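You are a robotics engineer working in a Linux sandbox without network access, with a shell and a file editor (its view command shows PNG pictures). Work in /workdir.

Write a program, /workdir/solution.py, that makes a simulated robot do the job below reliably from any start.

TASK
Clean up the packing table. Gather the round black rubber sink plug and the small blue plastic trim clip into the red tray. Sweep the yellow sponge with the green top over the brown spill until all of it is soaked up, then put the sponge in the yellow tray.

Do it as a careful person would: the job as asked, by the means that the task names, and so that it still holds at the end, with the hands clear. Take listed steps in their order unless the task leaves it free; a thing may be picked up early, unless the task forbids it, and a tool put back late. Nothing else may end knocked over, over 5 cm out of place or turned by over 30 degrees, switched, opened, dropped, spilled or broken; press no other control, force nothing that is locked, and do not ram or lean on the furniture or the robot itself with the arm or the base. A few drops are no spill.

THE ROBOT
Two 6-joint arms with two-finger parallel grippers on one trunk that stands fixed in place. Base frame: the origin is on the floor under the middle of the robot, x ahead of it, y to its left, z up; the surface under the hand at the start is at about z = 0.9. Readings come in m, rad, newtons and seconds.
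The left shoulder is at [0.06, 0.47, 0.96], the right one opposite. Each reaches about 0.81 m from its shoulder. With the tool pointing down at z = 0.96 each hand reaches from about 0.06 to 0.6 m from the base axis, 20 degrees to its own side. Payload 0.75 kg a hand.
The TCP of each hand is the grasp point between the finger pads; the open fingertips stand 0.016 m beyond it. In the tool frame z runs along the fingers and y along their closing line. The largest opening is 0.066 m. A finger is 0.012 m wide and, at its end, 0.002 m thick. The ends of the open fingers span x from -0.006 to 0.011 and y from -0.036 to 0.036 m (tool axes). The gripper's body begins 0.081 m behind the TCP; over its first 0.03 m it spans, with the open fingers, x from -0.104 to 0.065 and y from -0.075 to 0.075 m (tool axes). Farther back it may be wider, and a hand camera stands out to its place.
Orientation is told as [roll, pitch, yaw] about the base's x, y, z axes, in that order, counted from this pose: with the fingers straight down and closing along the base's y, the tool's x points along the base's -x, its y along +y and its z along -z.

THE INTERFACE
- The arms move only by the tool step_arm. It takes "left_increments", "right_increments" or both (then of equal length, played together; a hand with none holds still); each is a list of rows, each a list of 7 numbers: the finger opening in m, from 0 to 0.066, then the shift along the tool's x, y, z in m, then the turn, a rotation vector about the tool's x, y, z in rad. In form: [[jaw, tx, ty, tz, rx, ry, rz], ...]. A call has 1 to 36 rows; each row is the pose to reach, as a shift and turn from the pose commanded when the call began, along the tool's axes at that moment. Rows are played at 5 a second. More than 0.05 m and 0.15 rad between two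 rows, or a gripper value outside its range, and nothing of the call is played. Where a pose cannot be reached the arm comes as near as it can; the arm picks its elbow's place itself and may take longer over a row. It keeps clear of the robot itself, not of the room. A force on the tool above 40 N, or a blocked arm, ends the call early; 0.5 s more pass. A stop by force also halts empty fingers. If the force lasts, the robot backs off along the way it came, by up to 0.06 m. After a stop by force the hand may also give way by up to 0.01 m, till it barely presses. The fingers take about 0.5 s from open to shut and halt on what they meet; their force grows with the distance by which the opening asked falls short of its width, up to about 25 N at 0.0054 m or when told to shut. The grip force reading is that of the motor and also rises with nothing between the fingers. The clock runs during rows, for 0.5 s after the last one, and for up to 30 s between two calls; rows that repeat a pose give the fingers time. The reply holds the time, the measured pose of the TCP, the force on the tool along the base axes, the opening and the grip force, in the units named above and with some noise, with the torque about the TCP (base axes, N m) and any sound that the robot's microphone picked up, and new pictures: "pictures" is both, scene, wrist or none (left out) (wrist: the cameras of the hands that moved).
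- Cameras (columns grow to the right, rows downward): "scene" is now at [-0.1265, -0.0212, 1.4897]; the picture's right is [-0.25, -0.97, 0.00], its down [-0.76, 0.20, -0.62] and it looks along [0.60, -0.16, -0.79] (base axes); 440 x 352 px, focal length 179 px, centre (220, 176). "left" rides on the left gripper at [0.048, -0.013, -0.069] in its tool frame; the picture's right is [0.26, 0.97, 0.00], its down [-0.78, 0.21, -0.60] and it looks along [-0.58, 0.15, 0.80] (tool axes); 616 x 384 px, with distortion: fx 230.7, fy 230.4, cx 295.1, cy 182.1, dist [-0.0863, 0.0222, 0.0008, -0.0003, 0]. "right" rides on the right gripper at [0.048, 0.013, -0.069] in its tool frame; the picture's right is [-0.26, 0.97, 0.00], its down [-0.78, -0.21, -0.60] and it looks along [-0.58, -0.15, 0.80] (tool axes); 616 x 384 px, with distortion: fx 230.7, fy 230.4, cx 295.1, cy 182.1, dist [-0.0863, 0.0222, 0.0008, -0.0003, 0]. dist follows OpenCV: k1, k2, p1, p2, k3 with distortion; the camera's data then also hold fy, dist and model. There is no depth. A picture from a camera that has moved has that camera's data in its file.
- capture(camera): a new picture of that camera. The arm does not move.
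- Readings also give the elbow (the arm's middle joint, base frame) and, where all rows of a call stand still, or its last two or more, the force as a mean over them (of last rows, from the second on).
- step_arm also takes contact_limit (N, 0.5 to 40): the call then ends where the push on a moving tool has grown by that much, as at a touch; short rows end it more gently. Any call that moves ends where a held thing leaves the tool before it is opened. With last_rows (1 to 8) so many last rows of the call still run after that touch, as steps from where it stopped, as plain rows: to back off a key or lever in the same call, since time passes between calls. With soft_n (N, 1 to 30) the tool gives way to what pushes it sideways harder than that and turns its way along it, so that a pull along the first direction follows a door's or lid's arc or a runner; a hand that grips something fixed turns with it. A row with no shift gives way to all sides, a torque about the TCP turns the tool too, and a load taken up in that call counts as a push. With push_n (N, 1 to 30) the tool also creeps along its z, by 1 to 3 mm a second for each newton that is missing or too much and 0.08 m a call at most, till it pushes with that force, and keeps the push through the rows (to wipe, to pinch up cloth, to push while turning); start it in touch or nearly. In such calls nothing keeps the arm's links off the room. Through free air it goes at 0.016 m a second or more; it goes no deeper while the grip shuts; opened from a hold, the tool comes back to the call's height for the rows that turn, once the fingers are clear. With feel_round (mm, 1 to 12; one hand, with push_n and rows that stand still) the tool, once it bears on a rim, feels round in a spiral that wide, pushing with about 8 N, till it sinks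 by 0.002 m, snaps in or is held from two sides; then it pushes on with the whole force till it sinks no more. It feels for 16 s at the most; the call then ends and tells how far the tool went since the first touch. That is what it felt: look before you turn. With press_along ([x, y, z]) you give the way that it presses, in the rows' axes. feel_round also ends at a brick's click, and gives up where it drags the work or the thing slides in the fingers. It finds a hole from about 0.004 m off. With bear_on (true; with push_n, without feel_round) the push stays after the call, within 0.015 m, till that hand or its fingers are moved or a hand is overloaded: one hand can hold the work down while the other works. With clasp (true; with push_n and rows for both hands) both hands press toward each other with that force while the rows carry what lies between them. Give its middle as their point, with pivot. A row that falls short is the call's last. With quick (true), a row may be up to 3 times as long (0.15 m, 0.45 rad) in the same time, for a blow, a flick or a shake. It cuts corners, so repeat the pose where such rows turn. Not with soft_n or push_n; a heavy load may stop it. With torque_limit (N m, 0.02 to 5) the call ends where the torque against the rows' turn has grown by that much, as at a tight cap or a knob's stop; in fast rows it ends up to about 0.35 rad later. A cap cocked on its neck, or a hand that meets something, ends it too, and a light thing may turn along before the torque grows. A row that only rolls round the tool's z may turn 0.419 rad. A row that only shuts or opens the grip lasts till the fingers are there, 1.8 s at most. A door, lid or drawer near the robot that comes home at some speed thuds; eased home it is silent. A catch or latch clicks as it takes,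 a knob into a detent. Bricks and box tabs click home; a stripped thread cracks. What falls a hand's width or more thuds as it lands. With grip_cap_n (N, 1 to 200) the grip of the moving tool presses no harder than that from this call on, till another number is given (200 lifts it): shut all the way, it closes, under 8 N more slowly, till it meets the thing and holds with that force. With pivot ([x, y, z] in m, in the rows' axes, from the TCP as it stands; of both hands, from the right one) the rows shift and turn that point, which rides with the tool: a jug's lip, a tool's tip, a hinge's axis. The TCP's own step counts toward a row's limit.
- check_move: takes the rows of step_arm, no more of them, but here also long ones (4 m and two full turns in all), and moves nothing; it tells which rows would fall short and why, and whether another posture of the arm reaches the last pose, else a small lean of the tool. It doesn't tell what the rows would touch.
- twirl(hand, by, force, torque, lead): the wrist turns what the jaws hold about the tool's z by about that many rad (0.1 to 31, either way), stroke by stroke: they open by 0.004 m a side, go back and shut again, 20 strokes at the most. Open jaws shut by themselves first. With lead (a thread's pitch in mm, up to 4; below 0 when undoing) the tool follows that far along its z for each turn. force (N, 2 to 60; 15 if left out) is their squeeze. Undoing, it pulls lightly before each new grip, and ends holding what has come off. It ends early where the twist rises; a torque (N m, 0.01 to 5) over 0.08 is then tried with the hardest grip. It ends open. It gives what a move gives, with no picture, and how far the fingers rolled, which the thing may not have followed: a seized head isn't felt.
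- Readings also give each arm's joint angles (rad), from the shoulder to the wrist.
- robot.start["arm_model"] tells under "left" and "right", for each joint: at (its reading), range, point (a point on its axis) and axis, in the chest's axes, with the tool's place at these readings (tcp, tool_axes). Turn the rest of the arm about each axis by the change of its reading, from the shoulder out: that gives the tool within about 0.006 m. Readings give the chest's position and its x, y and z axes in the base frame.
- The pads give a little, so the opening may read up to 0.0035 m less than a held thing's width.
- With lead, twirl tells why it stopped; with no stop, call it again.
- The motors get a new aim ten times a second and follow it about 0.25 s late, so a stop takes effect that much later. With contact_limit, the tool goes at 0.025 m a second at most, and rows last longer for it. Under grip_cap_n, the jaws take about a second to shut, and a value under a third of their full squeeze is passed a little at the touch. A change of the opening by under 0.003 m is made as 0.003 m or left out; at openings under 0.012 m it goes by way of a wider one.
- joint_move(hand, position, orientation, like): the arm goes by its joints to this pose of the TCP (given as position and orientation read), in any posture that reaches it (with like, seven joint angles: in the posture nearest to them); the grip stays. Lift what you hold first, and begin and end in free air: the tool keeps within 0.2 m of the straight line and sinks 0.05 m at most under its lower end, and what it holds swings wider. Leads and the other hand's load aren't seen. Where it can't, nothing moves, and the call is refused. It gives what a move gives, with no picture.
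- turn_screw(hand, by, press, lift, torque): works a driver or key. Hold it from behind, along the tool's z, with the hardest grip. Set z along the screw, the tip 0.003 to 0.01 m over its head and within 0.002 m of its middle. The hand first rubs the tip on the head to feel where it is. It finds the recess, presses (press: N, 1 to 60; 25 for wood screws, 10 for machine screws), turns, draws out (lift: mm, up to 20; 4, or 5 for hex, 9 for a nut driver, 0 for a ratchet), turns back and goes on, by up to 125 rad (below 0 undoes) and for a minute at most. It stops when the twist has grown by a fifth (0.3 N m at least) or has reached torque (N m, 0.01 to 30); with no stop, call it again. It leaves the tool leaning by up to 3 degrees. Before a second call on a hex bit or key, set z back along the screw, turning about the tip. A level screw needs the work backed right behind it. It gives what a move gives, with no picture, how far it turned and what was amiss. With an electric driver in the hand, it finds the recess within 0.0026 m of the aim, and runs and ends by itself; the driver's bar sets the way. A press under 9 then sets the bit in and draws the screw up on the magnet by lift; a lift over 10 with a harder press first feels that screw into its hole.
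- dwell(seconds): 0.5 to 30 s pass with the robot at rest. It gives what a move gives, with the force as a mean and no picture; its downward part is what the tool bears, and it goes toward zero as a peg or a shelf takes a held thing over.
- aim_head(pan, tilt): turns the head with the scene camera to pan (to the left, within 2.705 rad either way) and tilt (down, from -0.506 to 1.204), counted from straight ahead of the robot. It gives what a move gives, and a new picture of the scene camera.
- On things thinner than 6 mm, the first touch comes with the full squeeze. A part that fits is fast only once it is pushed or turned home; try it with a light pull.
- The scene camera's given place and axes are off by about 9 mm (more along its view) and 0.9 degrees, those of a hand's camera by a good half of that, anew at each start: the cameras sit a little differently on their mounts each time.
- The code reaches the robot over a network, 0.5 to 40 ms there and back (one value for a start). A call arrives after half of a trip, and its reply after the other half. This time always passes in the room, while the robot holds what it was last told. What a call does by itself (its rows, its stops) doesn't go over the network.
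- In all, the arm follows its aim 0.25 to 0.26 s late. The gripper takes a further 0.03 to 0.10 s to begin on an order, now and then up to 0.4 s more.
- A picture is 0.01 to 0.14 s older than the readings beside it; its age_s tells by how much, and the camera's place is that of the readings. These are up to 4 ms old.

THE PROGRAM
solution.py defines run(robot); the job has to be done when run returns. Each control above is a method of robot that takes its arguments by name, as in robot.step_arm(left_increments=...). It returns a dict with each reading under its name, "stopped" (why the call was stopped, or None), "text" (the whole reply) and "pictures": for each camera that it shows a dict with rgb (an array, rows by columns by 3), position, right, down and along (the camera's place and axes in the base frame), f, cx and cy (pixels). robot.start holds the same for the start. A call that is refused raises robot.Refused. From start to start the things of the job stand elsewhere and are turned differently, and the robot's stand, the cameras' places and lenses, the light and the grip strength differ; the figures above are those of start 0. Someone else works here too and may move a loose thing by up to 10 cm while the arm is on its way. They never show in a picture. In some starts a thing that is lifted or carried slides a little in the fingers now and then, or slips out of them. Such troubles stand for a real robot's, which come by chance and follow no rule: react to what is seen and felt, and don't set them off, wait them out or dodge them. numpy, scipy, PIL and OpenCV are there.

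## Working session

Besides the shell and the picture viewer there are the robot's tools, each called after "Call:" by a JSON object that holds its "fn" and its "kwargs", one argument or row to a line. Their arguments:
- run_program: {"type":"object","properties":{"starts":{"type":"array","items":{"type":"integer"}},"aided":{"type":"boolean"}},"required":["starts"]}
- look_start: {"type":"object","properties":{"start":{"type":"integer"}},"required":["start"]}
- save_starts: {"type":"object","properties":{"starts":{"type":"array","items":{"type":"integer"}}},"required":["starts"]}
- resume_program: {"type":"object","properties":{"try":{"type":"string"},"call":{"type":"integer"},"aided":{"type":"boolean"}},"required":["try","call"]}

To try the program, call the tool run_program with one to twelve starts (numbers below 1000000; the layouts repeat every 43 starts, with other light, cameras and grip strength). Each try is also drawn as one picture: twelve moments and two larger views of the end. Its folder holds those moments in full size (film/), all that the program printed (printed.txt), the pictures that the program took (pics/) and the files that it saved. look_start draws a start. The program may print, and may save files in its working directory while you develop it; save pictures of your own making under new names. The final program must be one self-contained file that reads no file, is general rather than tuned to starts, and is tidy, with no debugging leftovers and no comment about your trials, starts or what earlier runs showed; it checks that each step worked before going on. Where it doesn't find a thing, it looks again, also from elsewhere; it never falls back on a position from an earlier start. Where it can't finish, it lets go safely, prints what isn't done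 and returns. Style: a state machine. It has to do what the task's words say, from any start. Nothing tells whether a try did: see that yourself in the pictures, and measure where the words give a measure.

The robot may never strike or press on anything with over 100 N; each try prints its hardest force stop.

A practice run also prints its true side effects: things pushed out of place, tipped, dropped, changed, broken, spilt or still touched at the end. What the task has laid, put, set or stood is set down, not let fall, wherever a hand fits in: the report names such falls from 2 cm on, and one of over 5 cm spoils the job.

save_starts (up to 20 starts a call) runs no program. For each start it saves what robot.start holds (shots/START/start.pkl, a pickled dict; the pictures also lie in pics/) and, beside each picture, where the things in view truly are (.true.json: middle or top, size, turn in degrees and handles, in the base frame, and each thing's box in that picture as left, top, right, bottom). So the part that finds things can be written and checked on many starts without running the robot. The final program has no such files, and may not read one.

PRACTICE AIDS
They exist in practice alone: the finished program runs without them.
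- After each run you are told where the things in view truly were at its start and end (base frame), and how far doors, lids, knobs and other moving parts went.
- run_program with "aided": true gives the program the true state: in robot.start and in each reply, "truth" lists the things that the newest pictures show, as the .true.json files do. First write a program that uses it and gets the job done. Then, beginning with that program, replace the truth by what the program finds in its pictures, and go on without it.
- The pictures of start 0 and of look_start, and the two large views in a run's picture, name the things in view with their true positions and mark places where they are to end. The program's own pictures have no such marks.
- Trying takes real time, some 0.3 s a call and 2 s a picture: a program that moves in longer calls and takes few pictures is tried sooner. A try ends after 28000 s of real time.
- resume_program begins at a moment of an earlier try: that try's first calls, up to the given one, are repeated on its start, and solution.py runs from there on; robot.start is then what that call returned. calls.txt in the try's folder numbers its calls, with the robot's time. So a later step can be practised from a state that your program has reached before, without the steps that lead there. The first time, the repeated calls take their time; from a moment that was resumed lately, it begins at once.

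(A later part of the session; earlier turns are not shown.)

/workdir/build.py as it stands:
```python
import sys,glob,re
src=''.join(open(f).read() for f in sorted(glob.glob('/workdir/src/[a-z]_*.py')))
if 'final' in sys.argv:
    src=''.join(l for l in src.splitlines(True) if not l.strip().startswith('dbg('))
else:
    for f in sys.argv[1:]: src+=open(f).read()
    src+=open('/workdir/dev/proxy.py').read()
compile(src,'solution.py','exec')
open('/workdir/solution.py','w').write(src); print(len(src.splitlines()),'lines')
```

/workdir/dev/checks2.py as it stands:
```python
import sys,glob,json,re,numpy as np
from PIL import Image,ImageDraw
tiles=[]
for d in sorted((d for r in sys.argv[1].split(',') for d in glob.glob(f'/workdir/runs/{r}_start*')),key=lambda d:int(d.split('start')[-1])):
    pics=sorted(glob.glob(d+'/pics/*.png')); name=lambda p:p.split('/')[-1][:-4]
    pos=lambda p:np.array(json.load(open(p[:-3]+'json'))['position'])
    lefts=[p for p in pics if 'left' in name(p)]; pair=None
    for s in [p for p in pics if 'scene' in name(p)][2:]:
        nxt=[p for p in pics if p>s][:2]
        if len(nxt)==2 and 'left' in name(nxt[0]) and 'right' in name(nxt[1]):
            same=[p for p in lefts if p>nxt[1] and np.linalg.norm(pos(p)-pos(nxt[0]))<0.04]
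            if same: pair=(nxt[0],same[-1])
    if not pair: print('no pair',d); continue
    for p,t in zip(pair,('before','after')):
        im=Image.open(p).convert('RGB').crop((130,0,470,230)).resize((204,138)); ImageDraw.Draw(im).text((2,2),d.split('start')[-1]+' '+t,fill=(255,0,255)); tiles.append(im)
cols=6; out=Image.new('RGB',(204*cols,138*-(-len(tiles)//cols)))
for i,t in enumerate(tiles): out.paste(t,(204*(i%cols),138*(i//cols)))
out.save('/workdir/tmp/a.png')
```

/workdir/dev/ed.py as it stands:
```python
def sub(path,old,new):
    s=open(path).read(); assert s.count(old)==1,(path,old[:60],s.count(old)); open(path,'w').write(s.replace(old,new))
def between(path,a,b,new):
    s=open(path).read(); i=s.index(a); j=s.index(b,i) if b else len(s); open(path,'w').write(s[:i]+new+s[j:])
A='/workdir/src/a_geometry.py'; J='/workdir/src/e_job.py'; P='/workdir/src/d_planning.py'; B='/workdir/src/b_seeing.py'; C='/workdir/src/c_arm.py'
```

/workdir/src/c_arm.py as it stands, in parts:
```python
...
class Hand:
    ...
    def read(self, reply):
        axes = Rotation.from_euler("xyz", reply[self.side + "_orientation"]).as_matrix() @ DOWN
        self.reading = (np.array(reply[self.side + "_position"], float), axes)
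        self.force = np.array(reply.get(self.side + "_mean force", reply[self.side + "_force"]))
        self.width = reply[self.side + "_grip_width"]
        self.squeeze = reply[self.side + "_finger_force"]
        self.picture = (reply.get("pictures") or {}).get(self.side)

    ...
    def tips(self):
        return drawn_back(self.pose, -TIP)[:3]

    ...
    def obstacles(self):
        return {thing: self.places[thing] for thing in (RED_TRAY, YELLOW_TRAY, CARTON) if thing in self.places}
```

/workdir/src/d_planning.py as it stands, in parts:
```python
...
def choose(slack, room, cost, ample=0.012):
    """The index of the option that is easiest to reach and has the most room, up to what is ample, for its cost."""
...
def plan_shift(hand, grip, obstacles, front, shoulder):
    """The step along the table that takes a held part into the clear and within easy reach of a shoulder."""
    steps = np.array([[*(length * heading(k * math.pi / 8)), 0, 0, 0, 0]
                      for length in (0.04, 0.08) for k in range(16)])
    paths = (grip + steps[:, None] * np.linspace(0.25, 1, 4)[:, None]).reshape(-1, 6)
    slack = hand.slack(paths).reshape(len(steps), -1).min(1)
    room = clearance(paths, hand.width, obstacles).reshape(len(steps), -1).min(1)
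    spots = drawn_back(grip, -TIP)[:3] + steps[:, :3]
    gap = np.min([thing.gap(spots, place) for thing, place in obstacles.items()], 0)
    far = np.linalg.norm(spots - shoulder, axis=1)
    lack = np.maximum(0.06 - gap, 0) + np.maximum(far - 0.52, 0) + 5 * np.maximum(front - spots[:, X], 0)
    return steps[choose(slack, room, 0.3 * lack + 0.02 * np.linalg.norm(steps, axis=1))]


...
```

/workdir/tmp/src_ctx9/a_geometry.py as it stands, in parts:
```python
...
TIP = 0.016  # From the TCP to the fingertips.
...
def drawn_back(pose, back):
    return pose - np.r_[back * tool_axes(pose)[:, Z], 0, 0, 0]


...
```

```bash
cd /workdir; sed -n 1,300p src/e_job.py
```

```text
# ---------------------------------------------------------------- the job

class State(Enum):
    SURVEY = auto()
    FIND_PART = auto()
    PICK_PART = auto()
    SHIFT_PART = auto()
    SET_DOWN_PART = auto()
    FIND_TRAY = auto()
    MAP_SPILL = auto()
    FIND_SPONGE = auto()
    LEVEL_SPONGE = auto()
    FREE_SPONGE = auto()
    PICK_SPONGE = auto()
    WIPE = auto()
    CHECK_SPILL = auto()
    STOW_SPONGE = auto()
    SEAT_SPONGE = auto()
    LEAVE_SPONGE = auto()
    UNHOOK_SPONGE = auto()
    WITHDRAW = auto()
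    DONE = auto()


PARKED = {"left": (0.22, 0.47, 1.12, -0.5, 0, 0), "right": (0.22, -0.47, 1.14, 0.5, 0, 0)}  # Out of the head's view.
LOOKOUTS = {"left": ((0.30, 0.12), (0.27, 0.29), (0.44, 0.30), (0.43, 0.10), (0.22, 0.10), (0.32, -0.03)),
            "right": ((0.30, -0.25), (0.43, -0.22), (0.30, -0.08), (0.22, -0.22), (0.42, -0.06))}
WATCH = np.array([0.33, 0.27, 1.10, -1.0, 0, 0])  # From here the left hand's camera overlooks the right hand's work.
MIDDLE = (0.43, -0.05)  # Of the area that both arms reach.
EASY_REACH = {PLUG: 0.74, CLIP: 0.68, RED_TRAY: 0.71}  # From the shoulder.
SIGHT = 0.86  # How far from the shoulder a hand's camera gets a close look.
ATTEMPTS = 12  # Visits to one state before a goal is given up.


class Job:
    """The state machine. Each state is a method that checks its own outcome and gives the next state."""

    def __init__(self, robot):
        self.robot, self.faults = robot, (Setback, robot.Refused, ValueError, IndexError, cv2.error)
        self.left, self.right = Hand(robot, "left"), Hand(robot, "right")
        self.goals = [PLUG, CLIP, "spill", SPONGE]
        self.visits, self.undone = Counter(), []
        self.front = None  # Things stood as near as this x, so the table reaches so far.
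        self.grip, self.ahead = None, 0.0  # The pose in which the load was gripped, and its offset from the fingertips.
        self.picker = self.carrier = self.left  # The hands that pick a part up and that put it into the tray.
        self.endwise, self.in_tray = False, None  # How the part is held, and where in the red tray the other one lies.
        self.tray_found, self.tray_offset = False, None  # The yellow tray, as the right hand sees it less the left.
        self.spill = self.witness = self.spill_outline = self.spill_offset = None
        self.lie = self.slide = self.stowed = self.resting = None

    def run(self):
        state = State.SURVEY
        while state is not State.DONE:
            dbg('STATE', state.name)
            self.visits[state] += 1
            try:
                state = getattr(self, state.name.lower())() if self.visits[state] <= ATTEMPTS else self.give_up()
            except self.faults as setback:
                print(f"{state.name}: {setback}")
                dbg('SETBACK', setback)
                if self.stowed is None:
                    self.make_safe(let_go=False)
                state = self.resume()
        print("Not done: " + ", ".join(self.undone) if self.undone else "The job is done.")

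    def resume(self):
        """The state from which the present goal is pursued, by what the hands hold."""
        if not self.goals:
            return State.WITHDRAW
        if self.goals[0] in (PLUG, CLIP):
            if not self.picker.load:
                return State.FIND_PART
            return State.SET_DOWN_PART if self.picker is self.carrier else State.SHIFT_PART
        if not self.tray_found:
            return State.FIND_TRAY
        if self.goals[0] == "spill" and self.spill is None:
            return State.MAP_SPILL
        if self.stowed is not None:
            return State.LEAVE_SPONGE
        if not self.right.load:
            return State.FIND_SPONGE
        return State.WIPE if self.goals[0] == "spill" else State.STOW_SPONGE

    def next_goal(self):
        self.goals.pop(0)
        self.visits.clear()
        return self.resume()

    def give_up(self):
        if not self.goals:
            self.undone.append("withdrawing the hands")
            return State.DONE
        goal = self.goals[0]
        self.undone.append("wiping up the spill" if goal == "spill" else f"putting away the {goal.name}")
        self.stowed = None
        self.make_safe(let_go=goal != "spill")
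        return self.next_goal()

    def make_safe(self, let_go):
        """Lifts the hands off the table. What they hold is kept, or set down where they are."""
        for hand in (self.left, self.right):
            try:
                if hand.holding() and let_go:
                    hand.lower(np.r_[hand.pose[:Z], self.grip[Z], hand.pose[YAW:]])
                if hand.load and (let_go or not hand.holding()):
                    self.note(hand.load, hand.tips * [1, 1, 0])
                    hand.release(hand.width + 0.007)
                if hand is self.right and not hand.load and hand.jaw == SPONGE_SQUEEZE:
                    hand.release()
                height = self.grip[Z] + 0.05 if hand.load else TABLE + 0.1
                if hand.pose[Z] < height:
                    hand.rise_by(height - hand.pose[Z])
                if not hand.load and hand.jaw < OPEN:
                    hand.move(jaw=OPEN, rest=2)
            except self.faults as setback:
                print(f"While making the {hand.side} hand safe: {setback}")

    # ---- finding things

    def other(self, hand):
        return self.right if hand is self.left else self.left

    def note(self, thing, place):
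        self.left.places[thing] = self.right.places[thing] = place

    def strain(self, hand, *things):
        """How far the things lie beyond a hand's easy reach."""
        known = [thing for thing in things if thing in hand.places]
        return max((distance(hand.places[thing], hand.shoulder) - EASY_REACH[thing] for thing in known), default=-1.0)

    def hand_for(self, *things):
        """The left hand, unless the things lie far out for it and the right one reaches them better."""
        left, right = (self.strain(hand, *things) for hand in (self.left, self.right))
        return self.left if left < max(right, 0.0) else self.right

    def park(self, hand):
        goal = hand.within_reach(np.array(PARKED[hand.side]))
        if distance(hand.aim, goal) > 0.01 and not hand.load:
            hand.travel(goal, height=0.18, look=hand.calibrations < CALIBRATIONS)
            if hand.calibrations < CALIBRATIONS:
                hand.look()

    def head_view(self):
        self.park(self.left)
        self.park(self.right)
        return View(self.robot.aim_head(pan=0.0, tilt=0.8)["pictures"]["scene"])

    def likely(self, view, thing):
        """The places at which a picture seems to show a thing, short of the tall stock beyond the carton."""
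        limit = self.right.places[CARTON][Y] if CARTON in self.right.places else -math.inf
        return [blob.place for blob in candidates(view, thing) if blob.match > 0.4 and blob.place[Y] > limit]

    def hints(self, hand, thing):
        """Where a thing may be: where it was last seen, where the head or the lookouts show it, behind the red tray."""
        if thing in hand.places:
            yield hand.places[thing]
        if thing is not CLIP:
            yield from self.likely(self.head_view(), thing)[:2]
        for spot in LOOKOUTS[hand.side]:
            hand.travel(np.r_[spot, TABLE + 0.2, 0, 0, 0], look=True)
            yield from self.likely(hand.look(), thing)[:2]
        if thing in (PLUG, CLIP):
            tray = hand.places[RED_TRAY]
            yield from (tray + [*(0.1 * heading(tray[2] + side * math.pi / 2)), 0] for side in range(4))

    def locate(self, hand, thing):
        """Brings the hand's camera over a thing and measures its place. Gives None for an upset sponge."""
        small = thing in (PLUG, CLIP)
        back = 0.13 if small and hand is self.left else 0.17  # The right hand stays higher than the stock.
        for hint in self.hints(hand, thing):
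            for _ in range(3):
                try:
                    hand.travel(hand.above(hint, back), look=True)
                except Setback:
                    break
                if thing is SPONGE:
                    self.lie = sponge_lie(hand.look(), hint) or rough_lie(hand.look(), hint)
                    if self.lie is not None and distance(self.lie.top, hint) > 0.03:
                        hint = self.lie.top * [1, 1, 0]
                        continue
                    if self.lie is not None and not self.lie.level(0.16):
                        return None
                place = hand.see(thing, hint, FINE if small else COARSE)
                if place is None:
                    break
                if distance(place, hint) < 0.04:
                    return place
                hint = place
        raise Setback(f"the {thing.name} is nowhere to be seen")

    def search(self, thing):
        """Locates a thing with the hand on whose side it was last seen, or else with the other. Gives that hand."""
        hand = self.hand_for(thing)
        self.park(self.other(hand))
        try:
            place = self.locate(hand, thing)
        except Setback:
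            self.park(hand)
            hand = self.other(hand)
            place = self.locate(hand, thing)
        self.note(thing, place)
        return hand

    def survey(self):
        """The head gives each thing's rough place. The carton is told by the red end that it turns to the head."""
        view, taken = self.head_view(), []
        for thing in (RED_TRAY, CARTON_END, YELLOW_TRAY, SPONGE, PLUG):
            places = [place for place in self.likely(view, thing) if all(distance(place, at) > 0.04 for at in taken)]
            if not places:
                continue
            place = places[0]
            taken.append(place)
            if thing is CARTON_END:
                away = heading(place[2]) * np.sign(heading(place[2]) @ (place[:2] - view.position[:2]))
                thing, place = CARTON, place + [*(CARTON.size[X] * away), 0]
            self.note(thing, place)
        dbg('    head', {thing.name: place for thing, place in self.left.places.items()})
        self.front = min((place[X] for place in self.left.places.values()), default=MIDDLE[X])
        return self.resume()

    # ---- gathering the plug and the clip

    def find_part(self):
        """A part that shows through the red tray's opening, and does not cover the rim, is in the tray."""
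        part, looker = self.goals[0], self.search(RED_TRAY)
        tray, view = looker.places[RED_TRAY], looker.look()
        for blob in candidates(view, part):
            outline = view.on_table(blob.contour, RED_TRAY.size[Z])
            beyond = np.abs(in_frame(outline, tray)).max() - RED_TRAY.size[X] + WALL
            dbg('    in tray?', part.name, blob.place, round(blob.match, 2), 'beyond %.4f' % beyond)
            if blob.match > 0.3 and beyond < 0.005:
                self.in_tray = blob.place[:2] - tray[:2]
                return self.next_goal()
        finder = self.search(part)
        self.picker = self.carrier = self.hand_for(part, RED_TRAY)
        if self.strain(self.picker, part, RED_TRAY) > 0:
            self.picker, self.carrier = self.hand_for(part), self.hand_for(RED_TRAY)
        dbg('    hands', looker.side, finder.side, self.picker.side, self.carrier.side)
        if self.right in (looker, finder, self.picker):  # The hand that picks goes by its own measures.
            self.park(self.other(self.picker))
            for thing in (YELLOW_TRAY, RED_TRAY):
                if thing in self.picker.places and distance(self.picker.places[thing], self.picker.shoulder) < SIGHT:
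                    self.locate(self.picker, thing)
            self.locate(self.picker, part)
        return State.PICK_PART

    def pick_part(self):
        """A part that is held by its ends, or by a hand too far from the tray, is only shifted and taken anew."""
        hand, part = self.picker, self.goals[0]
        opening, least, most, gentle = (OPEN, 0.036, 0.054, 10) if part is PLUG else (0.042, 0.004, 0.027, 4)
        place = hand.places[part]
        goal = plan_pick(hand, hand.shapes[part], place, opening, hand.obstacles)
        hand.travel(drawn_back(goal, 0.08), look=True)
        place = hand.confirm(part, within=0.025)
        goal = plan_pick(hand, hand.shapes[part], place, opening, hand.obstacles)
        hand.move(drawn_back(goal, 0.08), drawn_back(goal, 0.04), look=True)
        goal[:2] += hand.confirm(part)[:2] - place[:2]
        self.ahead = (hand.places[part] - drawn_back(goal, -TIP)[:3])[:2] @ heading(goal[YAW])
        hand.move(jaw=opening)
        if hand.lower(goal) > 0.012:
            raise Setback(f"the fingers met something above the {part.name}")
        hand.move(jaw=0.0, rest=3, grip_cap_n=15)
        if not least < hand.width < most:
            hand.release(opening)
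            raise Setback(f"the fingers missed the {part.name}")
        hand.load, self.grip = part, hand.pose
        hand.rise_by(0.005, grip_cap_n=gentle)
        self.endwise = hand.shapes[part].period and abs(wrap(goal[YAW] - place[2], math.pi)) > math.pi / 4
        return State.SHIFT_PART if self.endwise and self.visits[State.SHIFT_PART] < 3 else self.resume()

    def shift_part(self):
        """Moves the part to where it can be taken well. Held by its ends, it stays close over the table."""
        hand, part = self.picker, self.goals[0]
        goal = self.grip + plan_shift(hand, self.grip, hand.obstacles, self.front, self.carrier.shoulder)
        if self.endwise:
            hand.creep(drawn_back(self.grip, -TIP)[Z] + 0.006)
            hand.nudge(shifted(goal, up=0.008), stride=0.01)
        else:
            hand.travel(shifted(goal, up=0.03 + SAG), height=0.05 + SAG)
        hand.lower(goal, beyond=0.0)
        self.note(part, hand.tips * [1, 1, 0])
        hand.release(min(hand.width + 0.015, OPEN))
        hand.rise_by(0.05 + SAG)
        hand.move(jaw=OPEN, grip_cap_n=200)
        return State.FIND_PART

    def set_down_part(self):
        hand, part = self.carrier, self.goals[0]
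        height = self.grip[Z] - TABLE + RED_TRAY.size[Z] + 0.02 + SAG
        tray = hand.places[RED_TRAY] if self.visits[State.SET_DOWN_PART] < 3 else self.locate(hand, RED_TRAY)
        opening = min(hand.width + 0.007, OPEN)
        lookout = shifted(hand.above(tray, 0.065), ahead=-0.035)
        hand.travel(np.r_[lookout[:Z], TABLE + height, lookout[YAW:]], height=height, look=True)
        tray = hand.confirm(RED_TRAY, within=0.03)
        neighbour = None if self.in_tray is None else tray[:2] + self.in_tray
        goal = plan_set_down(hand, part, self.grip, self.ahead, opening, tray, hand.obstacles, neighbour)
        hand.travel(shifted(goal, up=0.05 + SAG), height=height)
        hand.nudge(shifted(goal, up=0.05))
```

```bash
cd /workdir; sed -n 300,560p src/e_job.py
```

```text
        hand.nudge(shifted(goal, up=0.05))
        if hand.lower(goal) > 0.018:
            raise Setback(f"the {part.name} met something above the tray's floor")
        hand.release(opening)
        hand.rise_by(0.05 + SAG)
        hand.move(jaw=OPEN)
        self.left.places.pop(part)
        self.right.places.pop(part)
        return State.FIND_PART

    # ---- wiping up the spill

    def find_tray(self):
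        """Both hands measure the yellow tray, so that the left can later look for the right."""
        left, right = self.left, self.right
        left.travel(WATCH)
        tray = self.locate(right, YELLOW_TRAY)
        right.travel(shifted(right.above(tray, 0.08), ahead=-0.015), height=0.06, look=True)
        tray = right.confirm(YELLOW_TRAY, within=0.03)
        watched = left.see(YELLOW_TRAY, tray, COARSE)
        self.tray_found, self.tray_offset = True, None if watched is None else tray - watched
        return self.resume()

    def view_of(self, centre, eye):
        """A picture of the table round a centre, by a hand or, with None, by the head."""
        if eye is None:
            return self.head_view()
        eye.travel(eye.above(centre, 0.15), look=True)
        eye.see(RED_TRAY, self.left.places.get(RED_TRAY))
        return eye.look()

    def map_spill(self):
        """The right hand needs the spill's outline for wiping, and another camera for checking the wipe."""
        attempt = self.visits[State.MAP_SPILL] - 1
        centre, radius, outlines = MIDDLE + min(attempt, 1) * 0.07 * heading(2.4 * attempt), 0.28, {}
        for eye in (None, self.left, self.right):
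            if eye and distance(centre, eye.shoulder) > SIGHT:
                continue
            outline = find_spill(self.view_of(centre, eye), centre, radius, self.right.places)
            if outline is not None:
                dbg('    spill', eye and eye.side, outline.mean(0), np.ptp(outline, axis=0), len(outline))
                outlines[eye], centre, radius = outline, outline.mean(0), 0.12
            if eye is self.left:
                eye.travel(WATCH)
        if len(outlines) < (2 if attempt < 2 else 1):
            raise Setback("the spill is not clearly to be seen")
        self.spill = list(outlines.values())[-1]
        self.witness = self.left if self.left in outlines else None
        self.spill_outline = outlines.get(self.witness, self.spill)
        self.spill_offset = centre - self.spill_outline.mean(0)
        if self.witness and RED_TRAY in self.left.places:
            self.right.places[RED_TRAY] = self.left.places[RED_TRAY] + [*self.spill_offset, 0]
        return State.FIND_SPONGE

    def find_sponge(self):
        hand = self.right
        place = self.locate(hand, SPONGE)
        if place is None:
            return State.LEVEL_SPONGE
        if self.goals[0] is SPONGE:
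            fit = measure(hand.look(), YELLOW_TRAY, FINE, hand.places[YELLOW_TRAY])
            if YELLOW_TRAY.holds(fit.place if fit else hand.places[YELLOW_TRAY], place):
                dbg('    sponge top in tray', in_frame(place, fit.place if fit else hand.places[YELLOW_TRAY]), bool(fit))
                return self.next_goal()
        if CARTON in hand.places:
            hand.places[CARTON] = refine_carton(hand.look(), hand.places[CARTON])
        wanted_lean = np.clip(hand.above(hand.places[YELLOW_TRAY], 0.01)[LEAN], 0.2, 0.45)
        *self.slide, room = plan_slide(hand, place, wanted_lean, hand.obstacles)
        return State.PICK_SPONGE if room > 0.004 else State.FREE_SPONGE

    def level_sponge(self):
        """Lays the sponge flat with a light push: over if it stands, and off the rim if it rests on one."""
        hand, tray, lie = self.right, self.right.places[YELLOW_TRAY], self.lie
        bottom = lie.top - SPONGE.size[Z] * lie.normal
        if lie.normal[Z] < 0.1:
            way, height = -lie.normal[:2], 0.05
        elif lie.normal[Z] < math.cos(0.16):
            way, height = lie.normal[:2], 0.041
        else:
            way, height = tray[:2] - bottom[:2], 0.041
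        hand.brush(plan_brush(hand, bottom, way, height, hand.obstacles), jaw=PUSHING)
        hand.places[SPONGE] = np.r_[bottom[:2], 0]
        return State.FIND_SPONGE

    def free_sponge(self):
        """Pushes the sponge away from what stands too near it for the open fingers."""
        hand = self.right
        place = hand.places[SPONGE]
        start, step = plan_push(hand, place, hand.obstacles, self.front)
        hand.travel(pointing(place, 0, start[YAW], start[LEAN], back=0.12), look=True)
        start[:2] += hand.confirm(SPONGE, within=0.02)[:2] - place[:2]
        hand.travel(shifted(start, up=0.075), height=0.1, jaw=PUSHING)
        if hand.lower(start, beyond=0.0) > 0.012:
            raise Setback("the fingers met something beside the sponge")
        hand.move(shifted(hand.pose, up=0.002) + step, stride=0.01)
        hand.move(hand.aim - 0.012 * step / np.linalg.norm(step))
        hand.rise_by(0.08)
        hand.move(jaw=OPEN)
        hand.places[SPONGE] = hand.places[SPONGE] + [*step[:2], 0]
        return State.FIND_SPONGE

    def pick_sponge(self):
        hand, (yaw, first_lean, last_lean) = self.right, self.slide
        hand.travel(shifted(beside_sponge(hand.places[SPONGE], yaw, first_lean, -0.09), up=0.018), look=True)
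        hand.nudge(beside_sponge(hand.confirm(SPONGE, within=0.02), yaw, first_lean, -0.08))
        try:
            place = self.slide_on(yaw, first_lean)
            hand.nudge(shifted(beside_sponge(place, yaw, last_lean, -0.008), up=0.002), stride=0.01)
            hand.settle(beside_sponge(place, yaw, last_lean, -0.005))
            hand.move(jaw=SPONGE_SQUEEZE, rest=3)
            hand.move(rest=2, look=True)
            self.ahead = hand.sponge_ahead(hand.pose)
            if hand.squeeze < 2.0 or abs(self.ahead) > 0.025:
                raise Setback("the fingers have no good hold of the sponge")
        except Setback:
            hand.release()
            hand.move(shifted(beside_sponge(hand.places[SPONGE], yaw, first_lean, -0.08), up=0.005), stride=0.01)
            raise
        hand.load, self.grip = SPONGE, hand.pose
        hand.places.pop(SPONGE)
        hand.rise_by(0.03)
        return self.resume()

    def slide_on(self, yaw, lean):
        """The sponge is as wide as the fingers open, so they slide on over its end, steered by a picture a step."""
        hand = self.right
        place = first = hand.places[SPONGE]
        along = goal = -0.07
        for _ in range(20):
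            hand.nudge(beside_sponge(place, yaw, lean, goal), look=True)
            place = hand.confirm(SPONGE, within=0.02)
            skew = wrap(place[2] - hand.pose[YAW], math.pi)
            along, aside = in_frame(hand.tips, np.r_[place[:2], hand.pose[YAW] + skew])
            dbg('    slide %.1f %.1f %.1f' % (along * 1000, aside * 1000, math.degrees(skew)))
            if along > -0.016 or distance(place, first) > 0.03:
                break
            goal = along + (0.007 if abs(aside) < 0.0015 and abs(skew) < 0.035 else 0.003)
        if along < -0.025:
            raise Setback("the fingers did not get round the sponge")
        return place

    def wipe(self):
        """Sweeps to and fro with a light pressure, and each time a little closer to what stands beside the spill."""
        hand = self.right
        margin = 0.005 - 0.004 * (self.visits[State.WIPE] - 1)
        strokes = plan_wipe(hand, self.spill, self.grip, self.ahead, hand.obstacles, margin)
        hand.travel(shifted(strokes[0][0], up=0.025), height=SPONGE_CARRY)
        hand.nudge(shifted(strokes[0][0], up=0.008))
        press = 0.005
        for start, end in strokes:
            hand.move(shifted(start, up=-press))
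            for goal in (end, start):
                hand.move(shifted(goal, up=-press), stride=0.008)
                press = float(np.clip(press + 0.5 * (hand.pose[Z] - self.grip[Z] + 0.004), -0.003, 0.011))
        hand.rise_by(0.04)
        return State.CHECK_SPILL

    def check_spill(self):
        """The spill counts as soaked up when the camera that mapped it sees nothing brown there any more."""
        left, right = self.left, self.right
        centre = self.spill_outline.mean(0)
        right.travel(plan_aside(right, centre, self.grip, right.obstacles), height=SPONGE_CARRY, look=True)
        self.ahead = right.sponge_ahead(self.grip)
        remains = remains_of(self.view_of(centre, self.witness), self.spill_outline, right.places)
        dbg('    remains', len(remains), remains.mean(0) if len(remains) else '')
        left.travel(WATCH)
        if not len(remains):
            return self.next_goal()
        self.spill = remains + self.spill_offset
        return State.WIPE

    # ---- putting the sponge away

    def tray_has_moved(self, by=0.009):
        """The left hand looks at the yellow tray and passes its new place on to the right."""
        self.left.move(look=True)
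        watched = self.left.see(YELLOW_TRAY, None)
        if watched is None or self.tray_offset is None:
            return False
        moved = distance(watched + self.tray_offset, self.right.places[YELLOW_TRAY]) > by
        dbg('    watched', (watched + self.tray_offset - self.right.places[YELLOW_TRAY]) * 1000)
        if moved:
            self.right.places[YELLOW_TRAY] = watched + self.tray_offset
        return moved

    def stow_sponge(self):
        hand = self.right
        self.left.travel(WATCH)
        self.tray_has_moved()
        touching, _ = plan_stow(hand, self.grip, self.ahead, hand.places[YELLOW_TRAY])
        hand.travel(shifted(touching, up=0.035 + SAG), height=SPONGE_CARRY + 0.01, look=True)
        self.ahead = hand.sponge_ahead(self.grip)
        if self.tray_has_moved():
            raise Setback("the yellow tray is not where it was")
        tray = hand.places[YELLOW_TRAY]
        touching, flat = plan_stow(hand, self.grip, self.ahead, tray)
        hand.nudge(shifted(touching, up=0.04))
        hand.lower(touching, beyond=0.0)
        if self.tray_has_moved(by=0.025):
            raise Setback("the yellow tray is no longer under the sponge")
        hand.settle(flat)
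        hand.release()
        self.stowed, hand.places[SPONGE] = flat, np.r_[tray[:2], flat[YAW]]
        self.resting = STOWED
        return State.SEAT_SPONGE

    def seat_sponge(self):
        """Where an end of the sponge has come down on the rim, the fingers take it again and move it over."""
        hand = self.right
        lie = sponge_lie(hand.look(), hand.places[SPONGE])
        self.resting = STOWED if lie is None or lie.top[Z] < STOWED.top[Z] - 0.002 else lie
        slope = self.resting.normal[:2] @ heading(self.stowed[YAW])
        if abs(slope) < 0.17 or self.visits[State.SEAT_SPONGE] > 3:
            return State.LEAVE_SPONGE
        self.stowed = shifted(self.stowed, ahead=math.copysign(0.008, slope))
        hand.move(jaw=SPONGE_SQUEEZE, rest=3)
        hand.creep(hand.tips[Z] + 0.006)
        hand.nudge(shifted(self.stowed, up=0.008), stride=0.005)
        hand.lower(self.stowed, beyond=0.0)
        hand.settle(self.stowed)
        hand.release()
        return State.SEAT_SPONGE

    def leave_sponge(self):
        """A fingertip can catch in the sponge's side, so the hand creeps up and sees that the sponge stays behind."""
        hand = self.right
        if hand.jaw < OPEN:
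            hand.release()
        resting = sponge_lie(hand.look(), hand.places[SPONGE]) or self.resting
        for above in (0.009, 0.022):
            hand.creep(self.resting.top[Z] + above)
            self.lie = sponge_lie(hand.look(), hand.places[SPONGE])
            if self.lie is not None and all(self.lie.lifted_from(lie) for lie in (resting, self.resting, STOWED)):
                return State.UNHOOK_SPONGE
        self.stowed = None
        hand.rise_by(0.04)
        return State.FIND_SPONGE

    def unhook_sponge(self):
        """The free finger goes over the sponge and holds it down by its top while the caught one draws out."""
        hand = self.right
        caught = -np.sign(self.lie.normal[:2] @ heading(hand.pose[YAW] + math.pi / 2))
        hand.shift_jaw(SPONGE_SQUEEZE, still=caught)
        if hand.squeeze > 1.5:
            hand.lower(self.stowed, beyond=0.0)
            hand.release()
        else:
            hand.creep(self.resting.top[Z] - 0.003)
            hand.shift_jaw(OPEN, still=-caught)
        return State.LEAVE_SPONGE

    def withdraw(self):
        self.park(self.right)
        self.park(self.left)
        return State.DONE


def run(robot):
    Job(robot).run()
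```

```bash
cd /workdir; cp -r src tmp/src_ctx10; python3 - <<'E'
exec(open('/workdir/dev/ed.py').read())
sub(P,"""    spots = drawn_back(grip, -TIP)[:3] + steps[:, :3]
    gap = np.min([thing.gap(spots, place) for thing, place in obstacles.items()], 0)
    far = np.linalg.norm(spots - shoulder, axis=1)
    lack = np.maximum(0.06 - gap, 0) + np.maximum(far - 0.52, 0) + 5 * np.maximum(front - spots[:, X], 0)
    return steps[choose(slack, room, 0.3 * lack + 0.02 * np.linalg.norm(steps, axis=1))]
""","""    tips = drawn_back(grip, -TIP)[:3]
    spots = tips + steps[:, :3]
    gap = np.min([thing.gap(spots, place) for thing, place in obstacles.items()], 0)
    far = np.linalg.norm(spots - shoulder, axis=1)
    risk = np.maximum(min(front, tips[X]) - spots[:, X], 0) + 5 * np.maximum(-room, 0)
    lack = np.maximum(0.06 - gap, 0) + np.maximum(far - 0.52, 0) + 5 * risk
    return steps[choose(slack, room, 0.3 * lack + 0.02 * np.linalg.norm(steps, axis=1))]
""")
E
python3 build.py; python3 dev/checks2.py 066; cp tmp/a.png tmp/a066.png; python3 dev/checks2.py 068; cp tmp/a.png tmp/a068.png; ls -la tmp/a06*.png
```

```text
1585 lines
-rw-r--r-- 1 agent agent 943017 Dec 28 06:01 tmp/a066.png
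-rw-r--r-- 1 agent agent 963429 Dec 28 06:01 tmp/a068.png
```

View /workdir/tmp/a066.png

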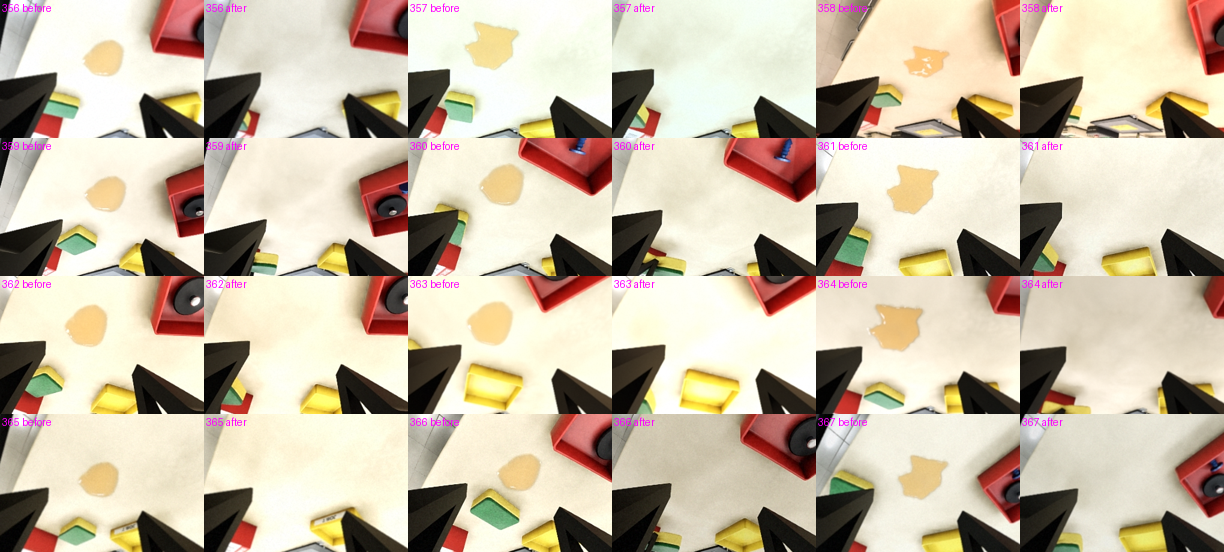

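View /workdir/tmp/a068.png

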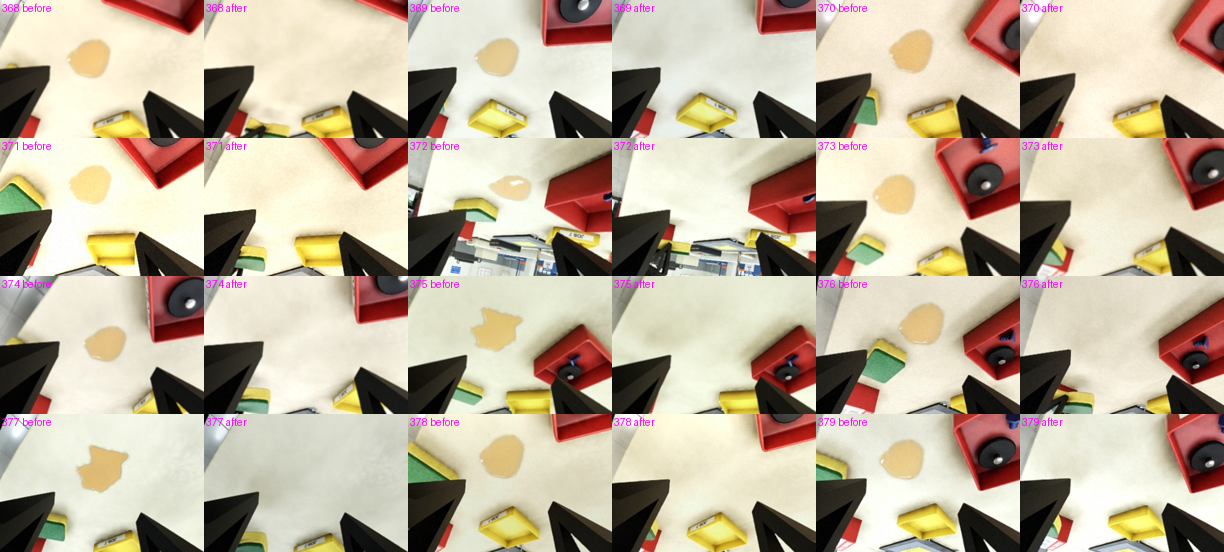

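Call:
{"fn": "run_program", "kwargs": {
  "starts": [377],
  "aided": true
}}

```text
start 377: the program ran to its end; ended at 333 s after 187 calls; force stops 0; side effects: none; picture: runs/069_start377/film.png
truly, at the start (base frame, m): trim clip middle [0.299, 0.245, 0.909], turned 65.0 degrees; parts tray middle [0.412, 0.266, 0.92], turned -97.0 degrees; sink plug middle [0.672, 0.252, 0.91], turned -129.0 degrees; sponge middle [0.381, -0.195, 0.916]; parts tray middle [0.58, -0.117, 0.917], turned -95.0 degrees; brake pad box middle [0.38, -0.35, 0.937], turned -86.0 degrees
truly, at the end (base frame, m): trim clip middle [0.399, 0.278, 0.913], turned 162.0 degrees; parts tray middle [0.414, 0.271, 0.92], turned -97.0 degrees; sink plug middle [0.427, 0.251, 0.914], turned -166.0 degrees; sponge middle [0.577, -0.113, 0.922]; parts tray middle [0.58, -0.117, 0.917], turned -96.0 degrees; fuel filter box middle [0.38, -0.53, 0.97], turned -98.0 degrees; brake pad box middle [0.38, -0.35, 0.937], turned -86.0 degrees; parts tray middle [0.37, -0.75, 0.93], turned -90.0 degrees
truly, parts that move: top packing table drawer slides from 0 (shut) to 336 (open) mm: 0 at the start, 0 to 0 on the way, 0 at the end; scanner clear key slides from 0 (shut) to 4 (open) mm: -0 at the start, -0 to -0 on the way, -0 at the end; second packing table drawer slides from 0 (shut) to 336 (open) mm: 0 at the start, 0 to 0 on the way, 0 at the end
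The job is done.
```

Call:
{"fn": "run_program", "kwargs": {
  "starts": [380,381,382,383,384,385,386,387,388,389,390,391]
}}

```text
start 380: the program ran to its end; ended at 275 s after 153 calls; force stops 0; side effects: none; picture: runs/070_start380/film.png
truly, at the start (base frame, m): trim clip middle [0.515, 0.37, 0.909], turned 167.0 degrees; parts tray middle [0.399, 0.143, 0.92], turned 71.0 degrees; sink plug middle [0.702, 0.27, 0.91], turned 37.0 degrees; sponge middle [0.496, -0.196, 0.916]; parts tray middle [0.571, -0.054, 0.915], turned 166.0 degrees; brake pad box middle [0.43, -0.35, 0.937], turned -86.0 degrees
truly, at the end (base frame, m): trim clip middle [0.383, 0.153, 0.913], turned 158.0 degrees; parts tray middle [0.395, 0.14, 0.92], turned 72.0 degrees; sink plug middle [0.402, 0.11, 0.914], turned -6.0 degrees; sponge middle [0.572, -0.053, 0.92]; parts tray middle [0.571, -0.054, 0.915], turned 166.0 degrees; fuel filter box middle [0.43, -0.53, 0.97], turned -98.0 degrees; brake pad box middle [0.43, -0.35, 0.937], turned -86.0 degrees; parts tray middle [0.42, -0.75, 0.93], turned -90.0 degrees
truly, parts that move: top packing table drawer slides from 0 (shut) to 336 (open) mm: 0 at the start, 0 to 0 on the way, 0 at the end; scanner clear key slides from 0 (shut) to 4 (open) mm: -0 at the start, -0 to -0 on the way, -0 at the end; second packing table drawer slides from 0 (shut) to 336 (open) mm: 0 at the start, 0 to 0 on the way, 0 at the end
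The job is done.

start 381: the program ran to its end; ended at 314 s after 185 calls; force stops 0; side effects: none; picture: runs/070_start381/film.png
truly, at the start (base frame, m): trim clip middle [0.266, 0.105, 0.909], turned 52.0 degrees; parts tray middle [0.413, 0.03, 0.92], turned 97.0 degrees; sink plug middle [0.448, 0.176, 0.91], turned 90.0 degrees; sponge middle [0.378, -0.299, 0.916]; parts tray middle [0.566, -0.132, 0.915], turned 82.0 degrees; brake pad box middle [0.38, -0.45, 0.937], turned -86.0 degrees
truly, at the end (base frame, m): trim clip middle [0.401, 0.058, 0.913], turned 100.0 degrees; parts tray middle [0.411, 0.034, 0.92], turned 98.0 degrees; sink plug middle [0.432, 0.016, 0.914], turned 83.0 degrees; sponge middle [0.564, -0.135, 0.92]; parts tray middle [0.565, -0.132, 0.915], turned 82.0 degrees; brake pad box middle [0.38, -0.45, 0.937], turned -86.0 degrees; fuel filter box middle [0.38, -0.63, 0.97], turned -98.0 degrees
truly, parts that move: top packing table drawer slides from 0 (shut) to 336 (open) mm: 0 at the start, 0 to 0 on the way, 0 at the end; scanner clear key slides from 0 (shut) to 4 (open) mm: -0 at the start, -0 to -0 on the way, -0 at the end; second packing table drawer slides from 0 (shut) to 336 (open) mm: 0 at the start, 0 to 0 on the way, 0 at the end
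The job is done.

start 382: the program ran to its end; ended at 288 s after 175 calls; force stops 0; side effects: none; picture: runs/070_start382/film.png
truly, at the start (base frame, m): trim clip middle [0.339, 0.298, 0.909], turned 84.0 degrees; parts tray middle [0.321, 0.141, 0.92], turned 12.0 degrees; sink plug middle [0.563, 0.221, 0.91], turned 111.0 degrees; sponge middle [0.305, -0.153, 0.916]; parts tray middle [0.515, -0.116, 0.915], turned -42.0 degrees; brake pad box middle [0.38, -0.35, 0.937], turned -86.0 degrees
truly, at the end (base frame, m): trim clip middle [0.32, 0.168, 0.913], turned 102.0 degrees; parts tray middle [0.317, 0.142, 0.92], turned 12.0 degrees; sink plug middle [0.322, 0.12, 0.914], turned 57.0 degrees; sponge middle [0.573, -0.103, 0.92]; parts tray middle [0.569, -0.103, 0.915], turned -44.0 degrees; fuel filter box middle [0.38, -0.53, 0.97], turned -98.0 degrees; brake pad box middle [0.38, -0.35, 0.937], turned -86.0 degrees; parts tray middle [0.37, -0.75, 0.93], turned -90.0 degrees
truly, parts that move: top packing table drawer slides from 0 (shut) to 336 (open) mm: 0 at the start, 0 to 0 on the way, 0 at the end; scanner clear key slides from 0 (shut) to 4 (open) mm: -0 at the start, -0 to -0 on the way, -0 at the end; second packing table drawer slides from 0 (shut) to 336 (open) mm: 0 at the start, 0 to 0 on the way, 0 at the end
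STOW_SPONGE: the yellow tray is no longer under the sponge
The job is done.

start 383: the program ran to its end; ended at 286 s after 167 calls; force stops 0; side effects: none; picture: runs/070_start383/film.png
truly, at the start (base frame, m): trim clip middle [0.362, 0.194, 0.909], turned 67.0 degrees; parts tray middle [0.362, 0.021, 0.92], turned 159.0 degrees; sink plug middle [0.613, 0.011, 0.91], turned 56.0 degrees; sponge middle [0.431, -0.292, 0.916]; parts tray middle [0.623, -0.203, 0.915], turned -75.0 degrees; brake pad box middle [0.38, -0.45, 0.937], turned -86.0 degrees
truly, at the end (base frame, m): trim clip middle [0.345, 0.037, 0.913], turned 161.0 degrees; parts tray middle [0.365, 0.022, 0.92], turned 159.0 degrees; sink plug middle [0.375, 0.008, 0.914], turned 32.0 degrees; sponge middle [0.626, -0.205, 0.92]; parts tray middle [0.623, -0.203, 0.915], turned -75.0 degrees; brake pad box middle [0.38, -0.45, 0.937], turned -86.0 degrees; fuel filter box middle [0.38, -0.63, 0.97], turned -98.0 degrees
truly, parts that move: top packing table drawer slides from 0 (shut) to 336 (open) mm: 0 at the start, 0 to 0 on the way, 0 at the end; scanner clear key slides from 0 (shut) to 4 (open) mm: -0 at the start, -0 to -0 on the way, -0 at the end; second packing table drawer slides from 0 (shut) to 336 (open) mm: 0 at the start, 0 to 0 on the way, 0 at the end
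The job is done.

start 384: the program ran to its end; ended at 248 s after 144 calls; force stops 0; side effects: none; picture: runs/070_start384/film.png
truly, at the start (base frame, m): parts tray middle [0.367, 0.086, 0.92], turned 12.0 degrees; sink plug middle [0.58, 0.087, 0.91], turned -142.0 degrees; sponge middle [0.294, -0.191, 0.916]; parts tray middle [0.583, -0.155, 0.915], turned 3.0 degrees; brake pad box middle [0.38, -0.4, 0.937], turned -86.0 degrees
truly, at the end (base frame, m): trim clip middle [0.364, 0.114, 0.913], turned 105.0 degrees; parts tray middle [0.367, 0.088, 0.92], turned 13.0 degrees; sink plug middle [0.388, 0.074, 0.914], turned -138.0 degrees; sponge middle [0.583, -0.155, 0.92]; parts tray middle [0.583, -0.155, 0.915], turned 3.0 degrees; fuel filter box middle [0.38, -0.58, 0.97], turned -98.0 degrees; brake pad box middle [0.38, -0.4, 0.937], turned -86.0 degrees; parts tray middle [0.37, -0.8, 0.93], turned -90.0 degrees
truly, parts that move: top packing table drawer slides from 0 (shut) to 336 (open) mm: 0 at the start, 0 to 0 on the way, 0 at the end; scanner clear key slides from 0 (shut) to 4 (open) mm: -0 at the start, -0 to -0 on the way, -0 at the end; second packing table drawer slides from 0 (shut) to 336 (open) mm: 0 at the start, 0 to 0 on the way, 0 at the end
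The job is done.

start 385: the program ran to its end; ended at 256 s after 147 calls; force stops 0; side effects: none; picture: runs/070_start385/film.png
truly, at the start (base frame, m): trim clip middle [0.479, 0.26, 0.909], turned 141.0 degrees; parts tray middle [0.497, -0.013, 0.92], turned -171.0 degrees; sink plug middle [0.598, 0.211, 0.91], turned -150.0 degrees; sponge middle [0.317, -0.284, 0.916]; parts tray middle [0.513, -0.251, 0.915], turned 22.0 degrees; brake pad box middle [0.38, -0.45, 0.937], turned -86.0 degrees
truly, at the end (base frame, m): trim clip middle [0.486, -0.013, 0.912], turned 100.0 degrees; parts tray middle [0.493, -0.012, 0.92], turned -172.0 degrees; sink plug middle [0.523, -0.035, 0.914], turned -158.0 degrees; sponge middle [0.512, -0.251, 0.92]; parts tray middle [0.513, -0.251, 0.915], turned 22.0 degrees; brake pad box middle [0.38, -0.45, 0.937], turned -86.0 degrees; fuel filter box middle [0.38, -0.63, 0.97], turned -98.0 degrees
truly, parts that move: top packing table drawer slides from 0 (shut) to 336 (open) mm: 0 at the start, 0 to 0 on the way, 0 at the end; scanner clear key slides from 0 (shut) to 4 (open) mm: -0 at the start, -0 to -0 on the way, -0 at the end; second packing table drawer slides from 0 (shut) to 336 (open) mm: 0 at the start, 0 to 0 on the way, 0 at the end
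The job is done.

start 386: the program ran to its end; ended at 264 s after 146 calls; force stops 0; side effects: none; picture: runs/070_start386/film.png
truly, at the start (base frame, m): trim clip middle [0.288, 0.198, 0.909], turned 97.0 degrees; parts tray middle [0.462, 0.088, 0.92], turned -62.0 degrees; sink plug middle [0.523, 0.228, 0.91], turned 94.0 degrees; sponge middle [0.349, -0.249, 0.916]; parts tray middle [0.594, -0.166, 0.915], turned -162.0 degrees; brake pad box middle [0.38, -0.45, 0.937], turned -86.0 degrees
truly, at the end (base frame, m): trim clip middle [0.449, 0.091, 0.913], turned 118.0 degrees; parts tray middle [0.461, 0.081, 0.92], turned -63.0 degrees; sink plug middle [0.487, 0.075, 0.914], turned 108.0 degrees; sponge middle [0.59, -0.157, 0.92]; parts tray middle [0.594, -0.166, 0.915], turned -162.0 degrees; brake pad box middle [0.38, -0.45, 0.937], turned -86.0 degrees; fuel filter box middle [0.38, -0.63, 0.97], turned -98.0 degrees
truly, parts that move: top packing table drawer slides from 0 (shut) to 336 (open) mm: 0 at the start, 0 to 0 on the way, 0 at the end; second packing table drawer slides from 0 (shut) to 336 (open) mm: 0 at the start, 0 to 0 on the way, 0 at the end
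STOW_SPONGE: the yellow tray is not where it was
The job is done.

start 387: the program ran to its end; ended at 293 s after 170 calls; force stops 0; side effects: none; picture: runs/070_start387/film.png
truly, at the start (base frame, m): trim clip middle [0.487, 0.243, 0.909], turned -3.0 degrees; parts tray middle [0.317, 0.02, 0.92], turned 177.0 degrees; sink plug middle [0.507, 0.098, 0.91], turned 132.0 degrees; sponge middle [0.404, -0.312, 0.916]; parts tray middle [0.637, -0.13, 0.915], turned -99.0 degrees; brake pad box middle [0.38, -0.45, 0.937], turned -86.0 degrees
truly, at the end (base frame, m): parts tray middle [0.322, 0.018, 0.92], turned 177.0 degrees; sink plug middle [0.338, -0.002, 0.914], turned 113.0 degrees; sponge middle [0.641, -0.131, 0.92]; parts tray middle [0.637, -0.13, 0.915], turned -99.0 degrees; brake pad box middle [0.38, -0.45, 0.937], turned -86.0 degrees; fuel filter box middle [0.38, -0.63, 0.97], turned -98.0 degrees
truly, parts that move: top packing table drawer slides from 0 (shut) to 336 (open) mm: 0 at the start, 0 to 0 on the way, 0 at the end; scanner clear key slides from 0 (shut) to 4 (open) mm: -0 at the start, -0 to -0 on the way, -0 at the end; second packing table drawer slides from 0 (shut) to 336 (open) mm: 0 at the start, 0 to 0 on the way, 0 at the end
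PICK_PART: the sink plug is not where it was
The job is done.

start 388: the program ran to its end; ended at 306 s after 178 calls; force stops 0; side effects: none; picture: runs/070_start388/film.png
truly, at the start (base frame, m): trim clip middle [0.465, 0.32, 0.909], turned -179.0 degrees; parts tray middle [0.539, 0.078, 0.92], turned 39.0 degrees; sink plug middle [0.496, 0.253, 0.91], turned -90.0 degrees; sponge middle [0.421, -0.244, 0.916]; parts tray middle [0.622, -0.154, 0.915], turned -99.0 degrees; brake pad box middle [0.43, -0.4, 0.937], turned -86.0 degrees
truly, at the end (base frame, m): trim clip middle [0.533, 0.08, 0.913], turned 132.0 degrees; parts tray middle [0.539, 0.073, 0.92], turned 39.0 degrees; sink plug middle [0.578, 0.07, 0.914], turned -69.0 degrees; sponge middle [0.622, -0.151, 0.92]; parts tray middle [0.622, -0.154, 0.915], turned -99.0 degrees; fuel filter box middle [0.43, -0.58, 0.97], turned -98.0 degrees; brake pad box middle [0.43, -0.4, 0.937], turned -86.0 degrees; parts tray middle [0.42, -0.8, 0.93], turned -90.0 degrees
truly, parts that move: top packing table drawer slides from 0 (shut) to 336 (open) mm: 0 at the start, 0 to 0 on the way, 0 at the end; second packing table drawer slides from 0 (shut) to 336 (open) mm: 0 at the start, 0 to 0 on the way, 0 at the end
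PICK_PART: the sink plug is not where it was
SET_DOWN_PART: the sink plug met something above the tray's floor
The job is done.

start 389: the program ran to its end; ended at 291 s after 168 calls; force stops 0; side effects: none; picture: runs/070_start389/film.png
truly, at the start (base frame, m): trim clip middle [0.452, 0.233, 0.909], turned -128.0 degrees; parts tray middle [0.437, 0.016, 0.92], turned 168.0 degrees; sink plug middle [0.47, 0.154, 0.91], turned 16.0 degrees; sponge middle [0.356, -0.293, 0.916]; parts tray middle [0.604, -0.159, 0.915], turned -42.0 degrees; brake pad box middle [0.38, -0.45, 0.937], turned -86.0 degrees
truly, at the end (base frame, m): trim clip middle [0.423, 0.029, 0.913], turned 161.0 degrees; parts tray middle [0.44, 0.018, 0.92], turned 168.0 degrees; sink plug middle [0.456, 0.0, 0.914], turned 0.0 degrees; sponge middle [0.607, -0.165, 0.92]; parts tray middle [0.604, -0.159, 0.915], turned -43.0 degrees; brake pad box middle [0.38, -0.45, 0.937], turned -86.0 degrees; fuel filter box middle [0.38, -0.63, 0.97], turned -98.0 degrees
truly, parts that move: top packing table drawer slides from 0 (shut) to 336 (open) mm: 0 at the start, 0 to 0 on the way, 0 at the end; second packing table drawer slides from 0 (shut) to 336 (open) mm: 0 at the start, 0 to 0 on the way, 0 at the end
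The job is done.

start 390: the program ran to its end; ended at 261 s after 146 calls; force stops 0; side effects: none; picture: runs/070_start390/film.png
truly, at the start (base frame, m): trim clip middle [0.403, 0.346, 0.909], turned 179.0 degrees; parts tray middle [0.426, 0.131, 0.92], turned -27.0 degrees; sink plug middle [0.665, 0.199, 0.91], turned -20.0 degrees; sponge middle [0.319, -0.189, 0.916]; parts tray middle [0.617, -0.133, 0.915], turned -152.0 degrees; brake pad box middle [0.38, -0.4, 0.937], turned -86.0 degrees
truly, at the end (base frame, m): trim clip middle [0.402, 0.152, 0.913], turned 152.0 degrees; parts tray middle [0.422, 0.133, 0.92], turned -28.0 degrees; sink plug middle [0.428, 0.117, 0.914], turned -78.0 degrees; sponge middle [0.619, -0.133, 0.92]; parts tray middle [0.617, -0.133, 0.915], turned -152.0 degrees; fuel filter box middle [0.38, -0.58, 0.97], turned -98.0 degrees; brake pad box middle [0.38, -0.4, 0.937], turned -86.0 degrees; parts tray middle [0.37, -0.8, 0.93], turned -90.0 degrees
truly, parts that move: top packing table drawer slides from 0 (shut) to 336 (open) mm: 0 at the start, 0 to 0 on the way, 0 at the end; scanner clear key slides from 0 (shut) to 4 (open) mm: -0 at the start, -0 to -0 on the way, -0 at the end; second packing table drawer slides from 0 (shut) to 336 (open) mm: 0 at the start, 0 to 0 on the way, 0 at the end
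PICK_PART: the sink plug is not where it was
The job is done.

start 391: the program ran to its end; ended at 284 s after 164 calls; force stops 0; side effects: none; picture: runs/070_start391/film.png
truly, at the start (base frame, m): trim clip middle [0.366, 0.077, 0.909], turned -149.0 degrees; parts tray middle [0.538, -0.014, 0.92], turned 8.0 degrees; sink plug middle [0.579, 0.187, 0.91], turned 46.0 degrees; sponge middle [0.353, -0.273, 0.916]; parts tray middle [0.619, -0.206, 0.915], turned -33.0 degrees; brake pad box middle [0.43, -0.45, 0.937], turned -86.0 degrees
truly, at the end (base frame, m): trim clip middle [0.527, -0.016, 0.918], turned 130.0 degrees; parts tray middle [0.534, -0.014, 0.92], turned 8.0 degrees; sink plug middle [0.55, -0.041, 0.914], turned 24.0 degrees; sponge middle [0.62, -0.207, 0.92]; parts tray middle [0.619, -0.206, 0.915], turned -33.0 degrees; brake pad box middle [0.43, -0.45, 0.937], turned -86.0 degrees; fuel filter box middle [0.43, -0.63, 0.97], turned -98.0 degrees
truly, parts that move: top packing table drawer slides from 0 (shut) to 336 (open) mm: 0 at the start, 0 to 0 on the way, 0 at the end; scanner clear key slides from 0 (shut) to 4 (open) mm: -0 at the start, -0 to -0 on the way, -0 at the end; second packing table drawer slides from 0 (shut) to 336 (open) mm: 0 at the start, 0 to 0 on the way, 0 at the end
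PICK_PART: the sink plug is not where it was
The job is done.
```

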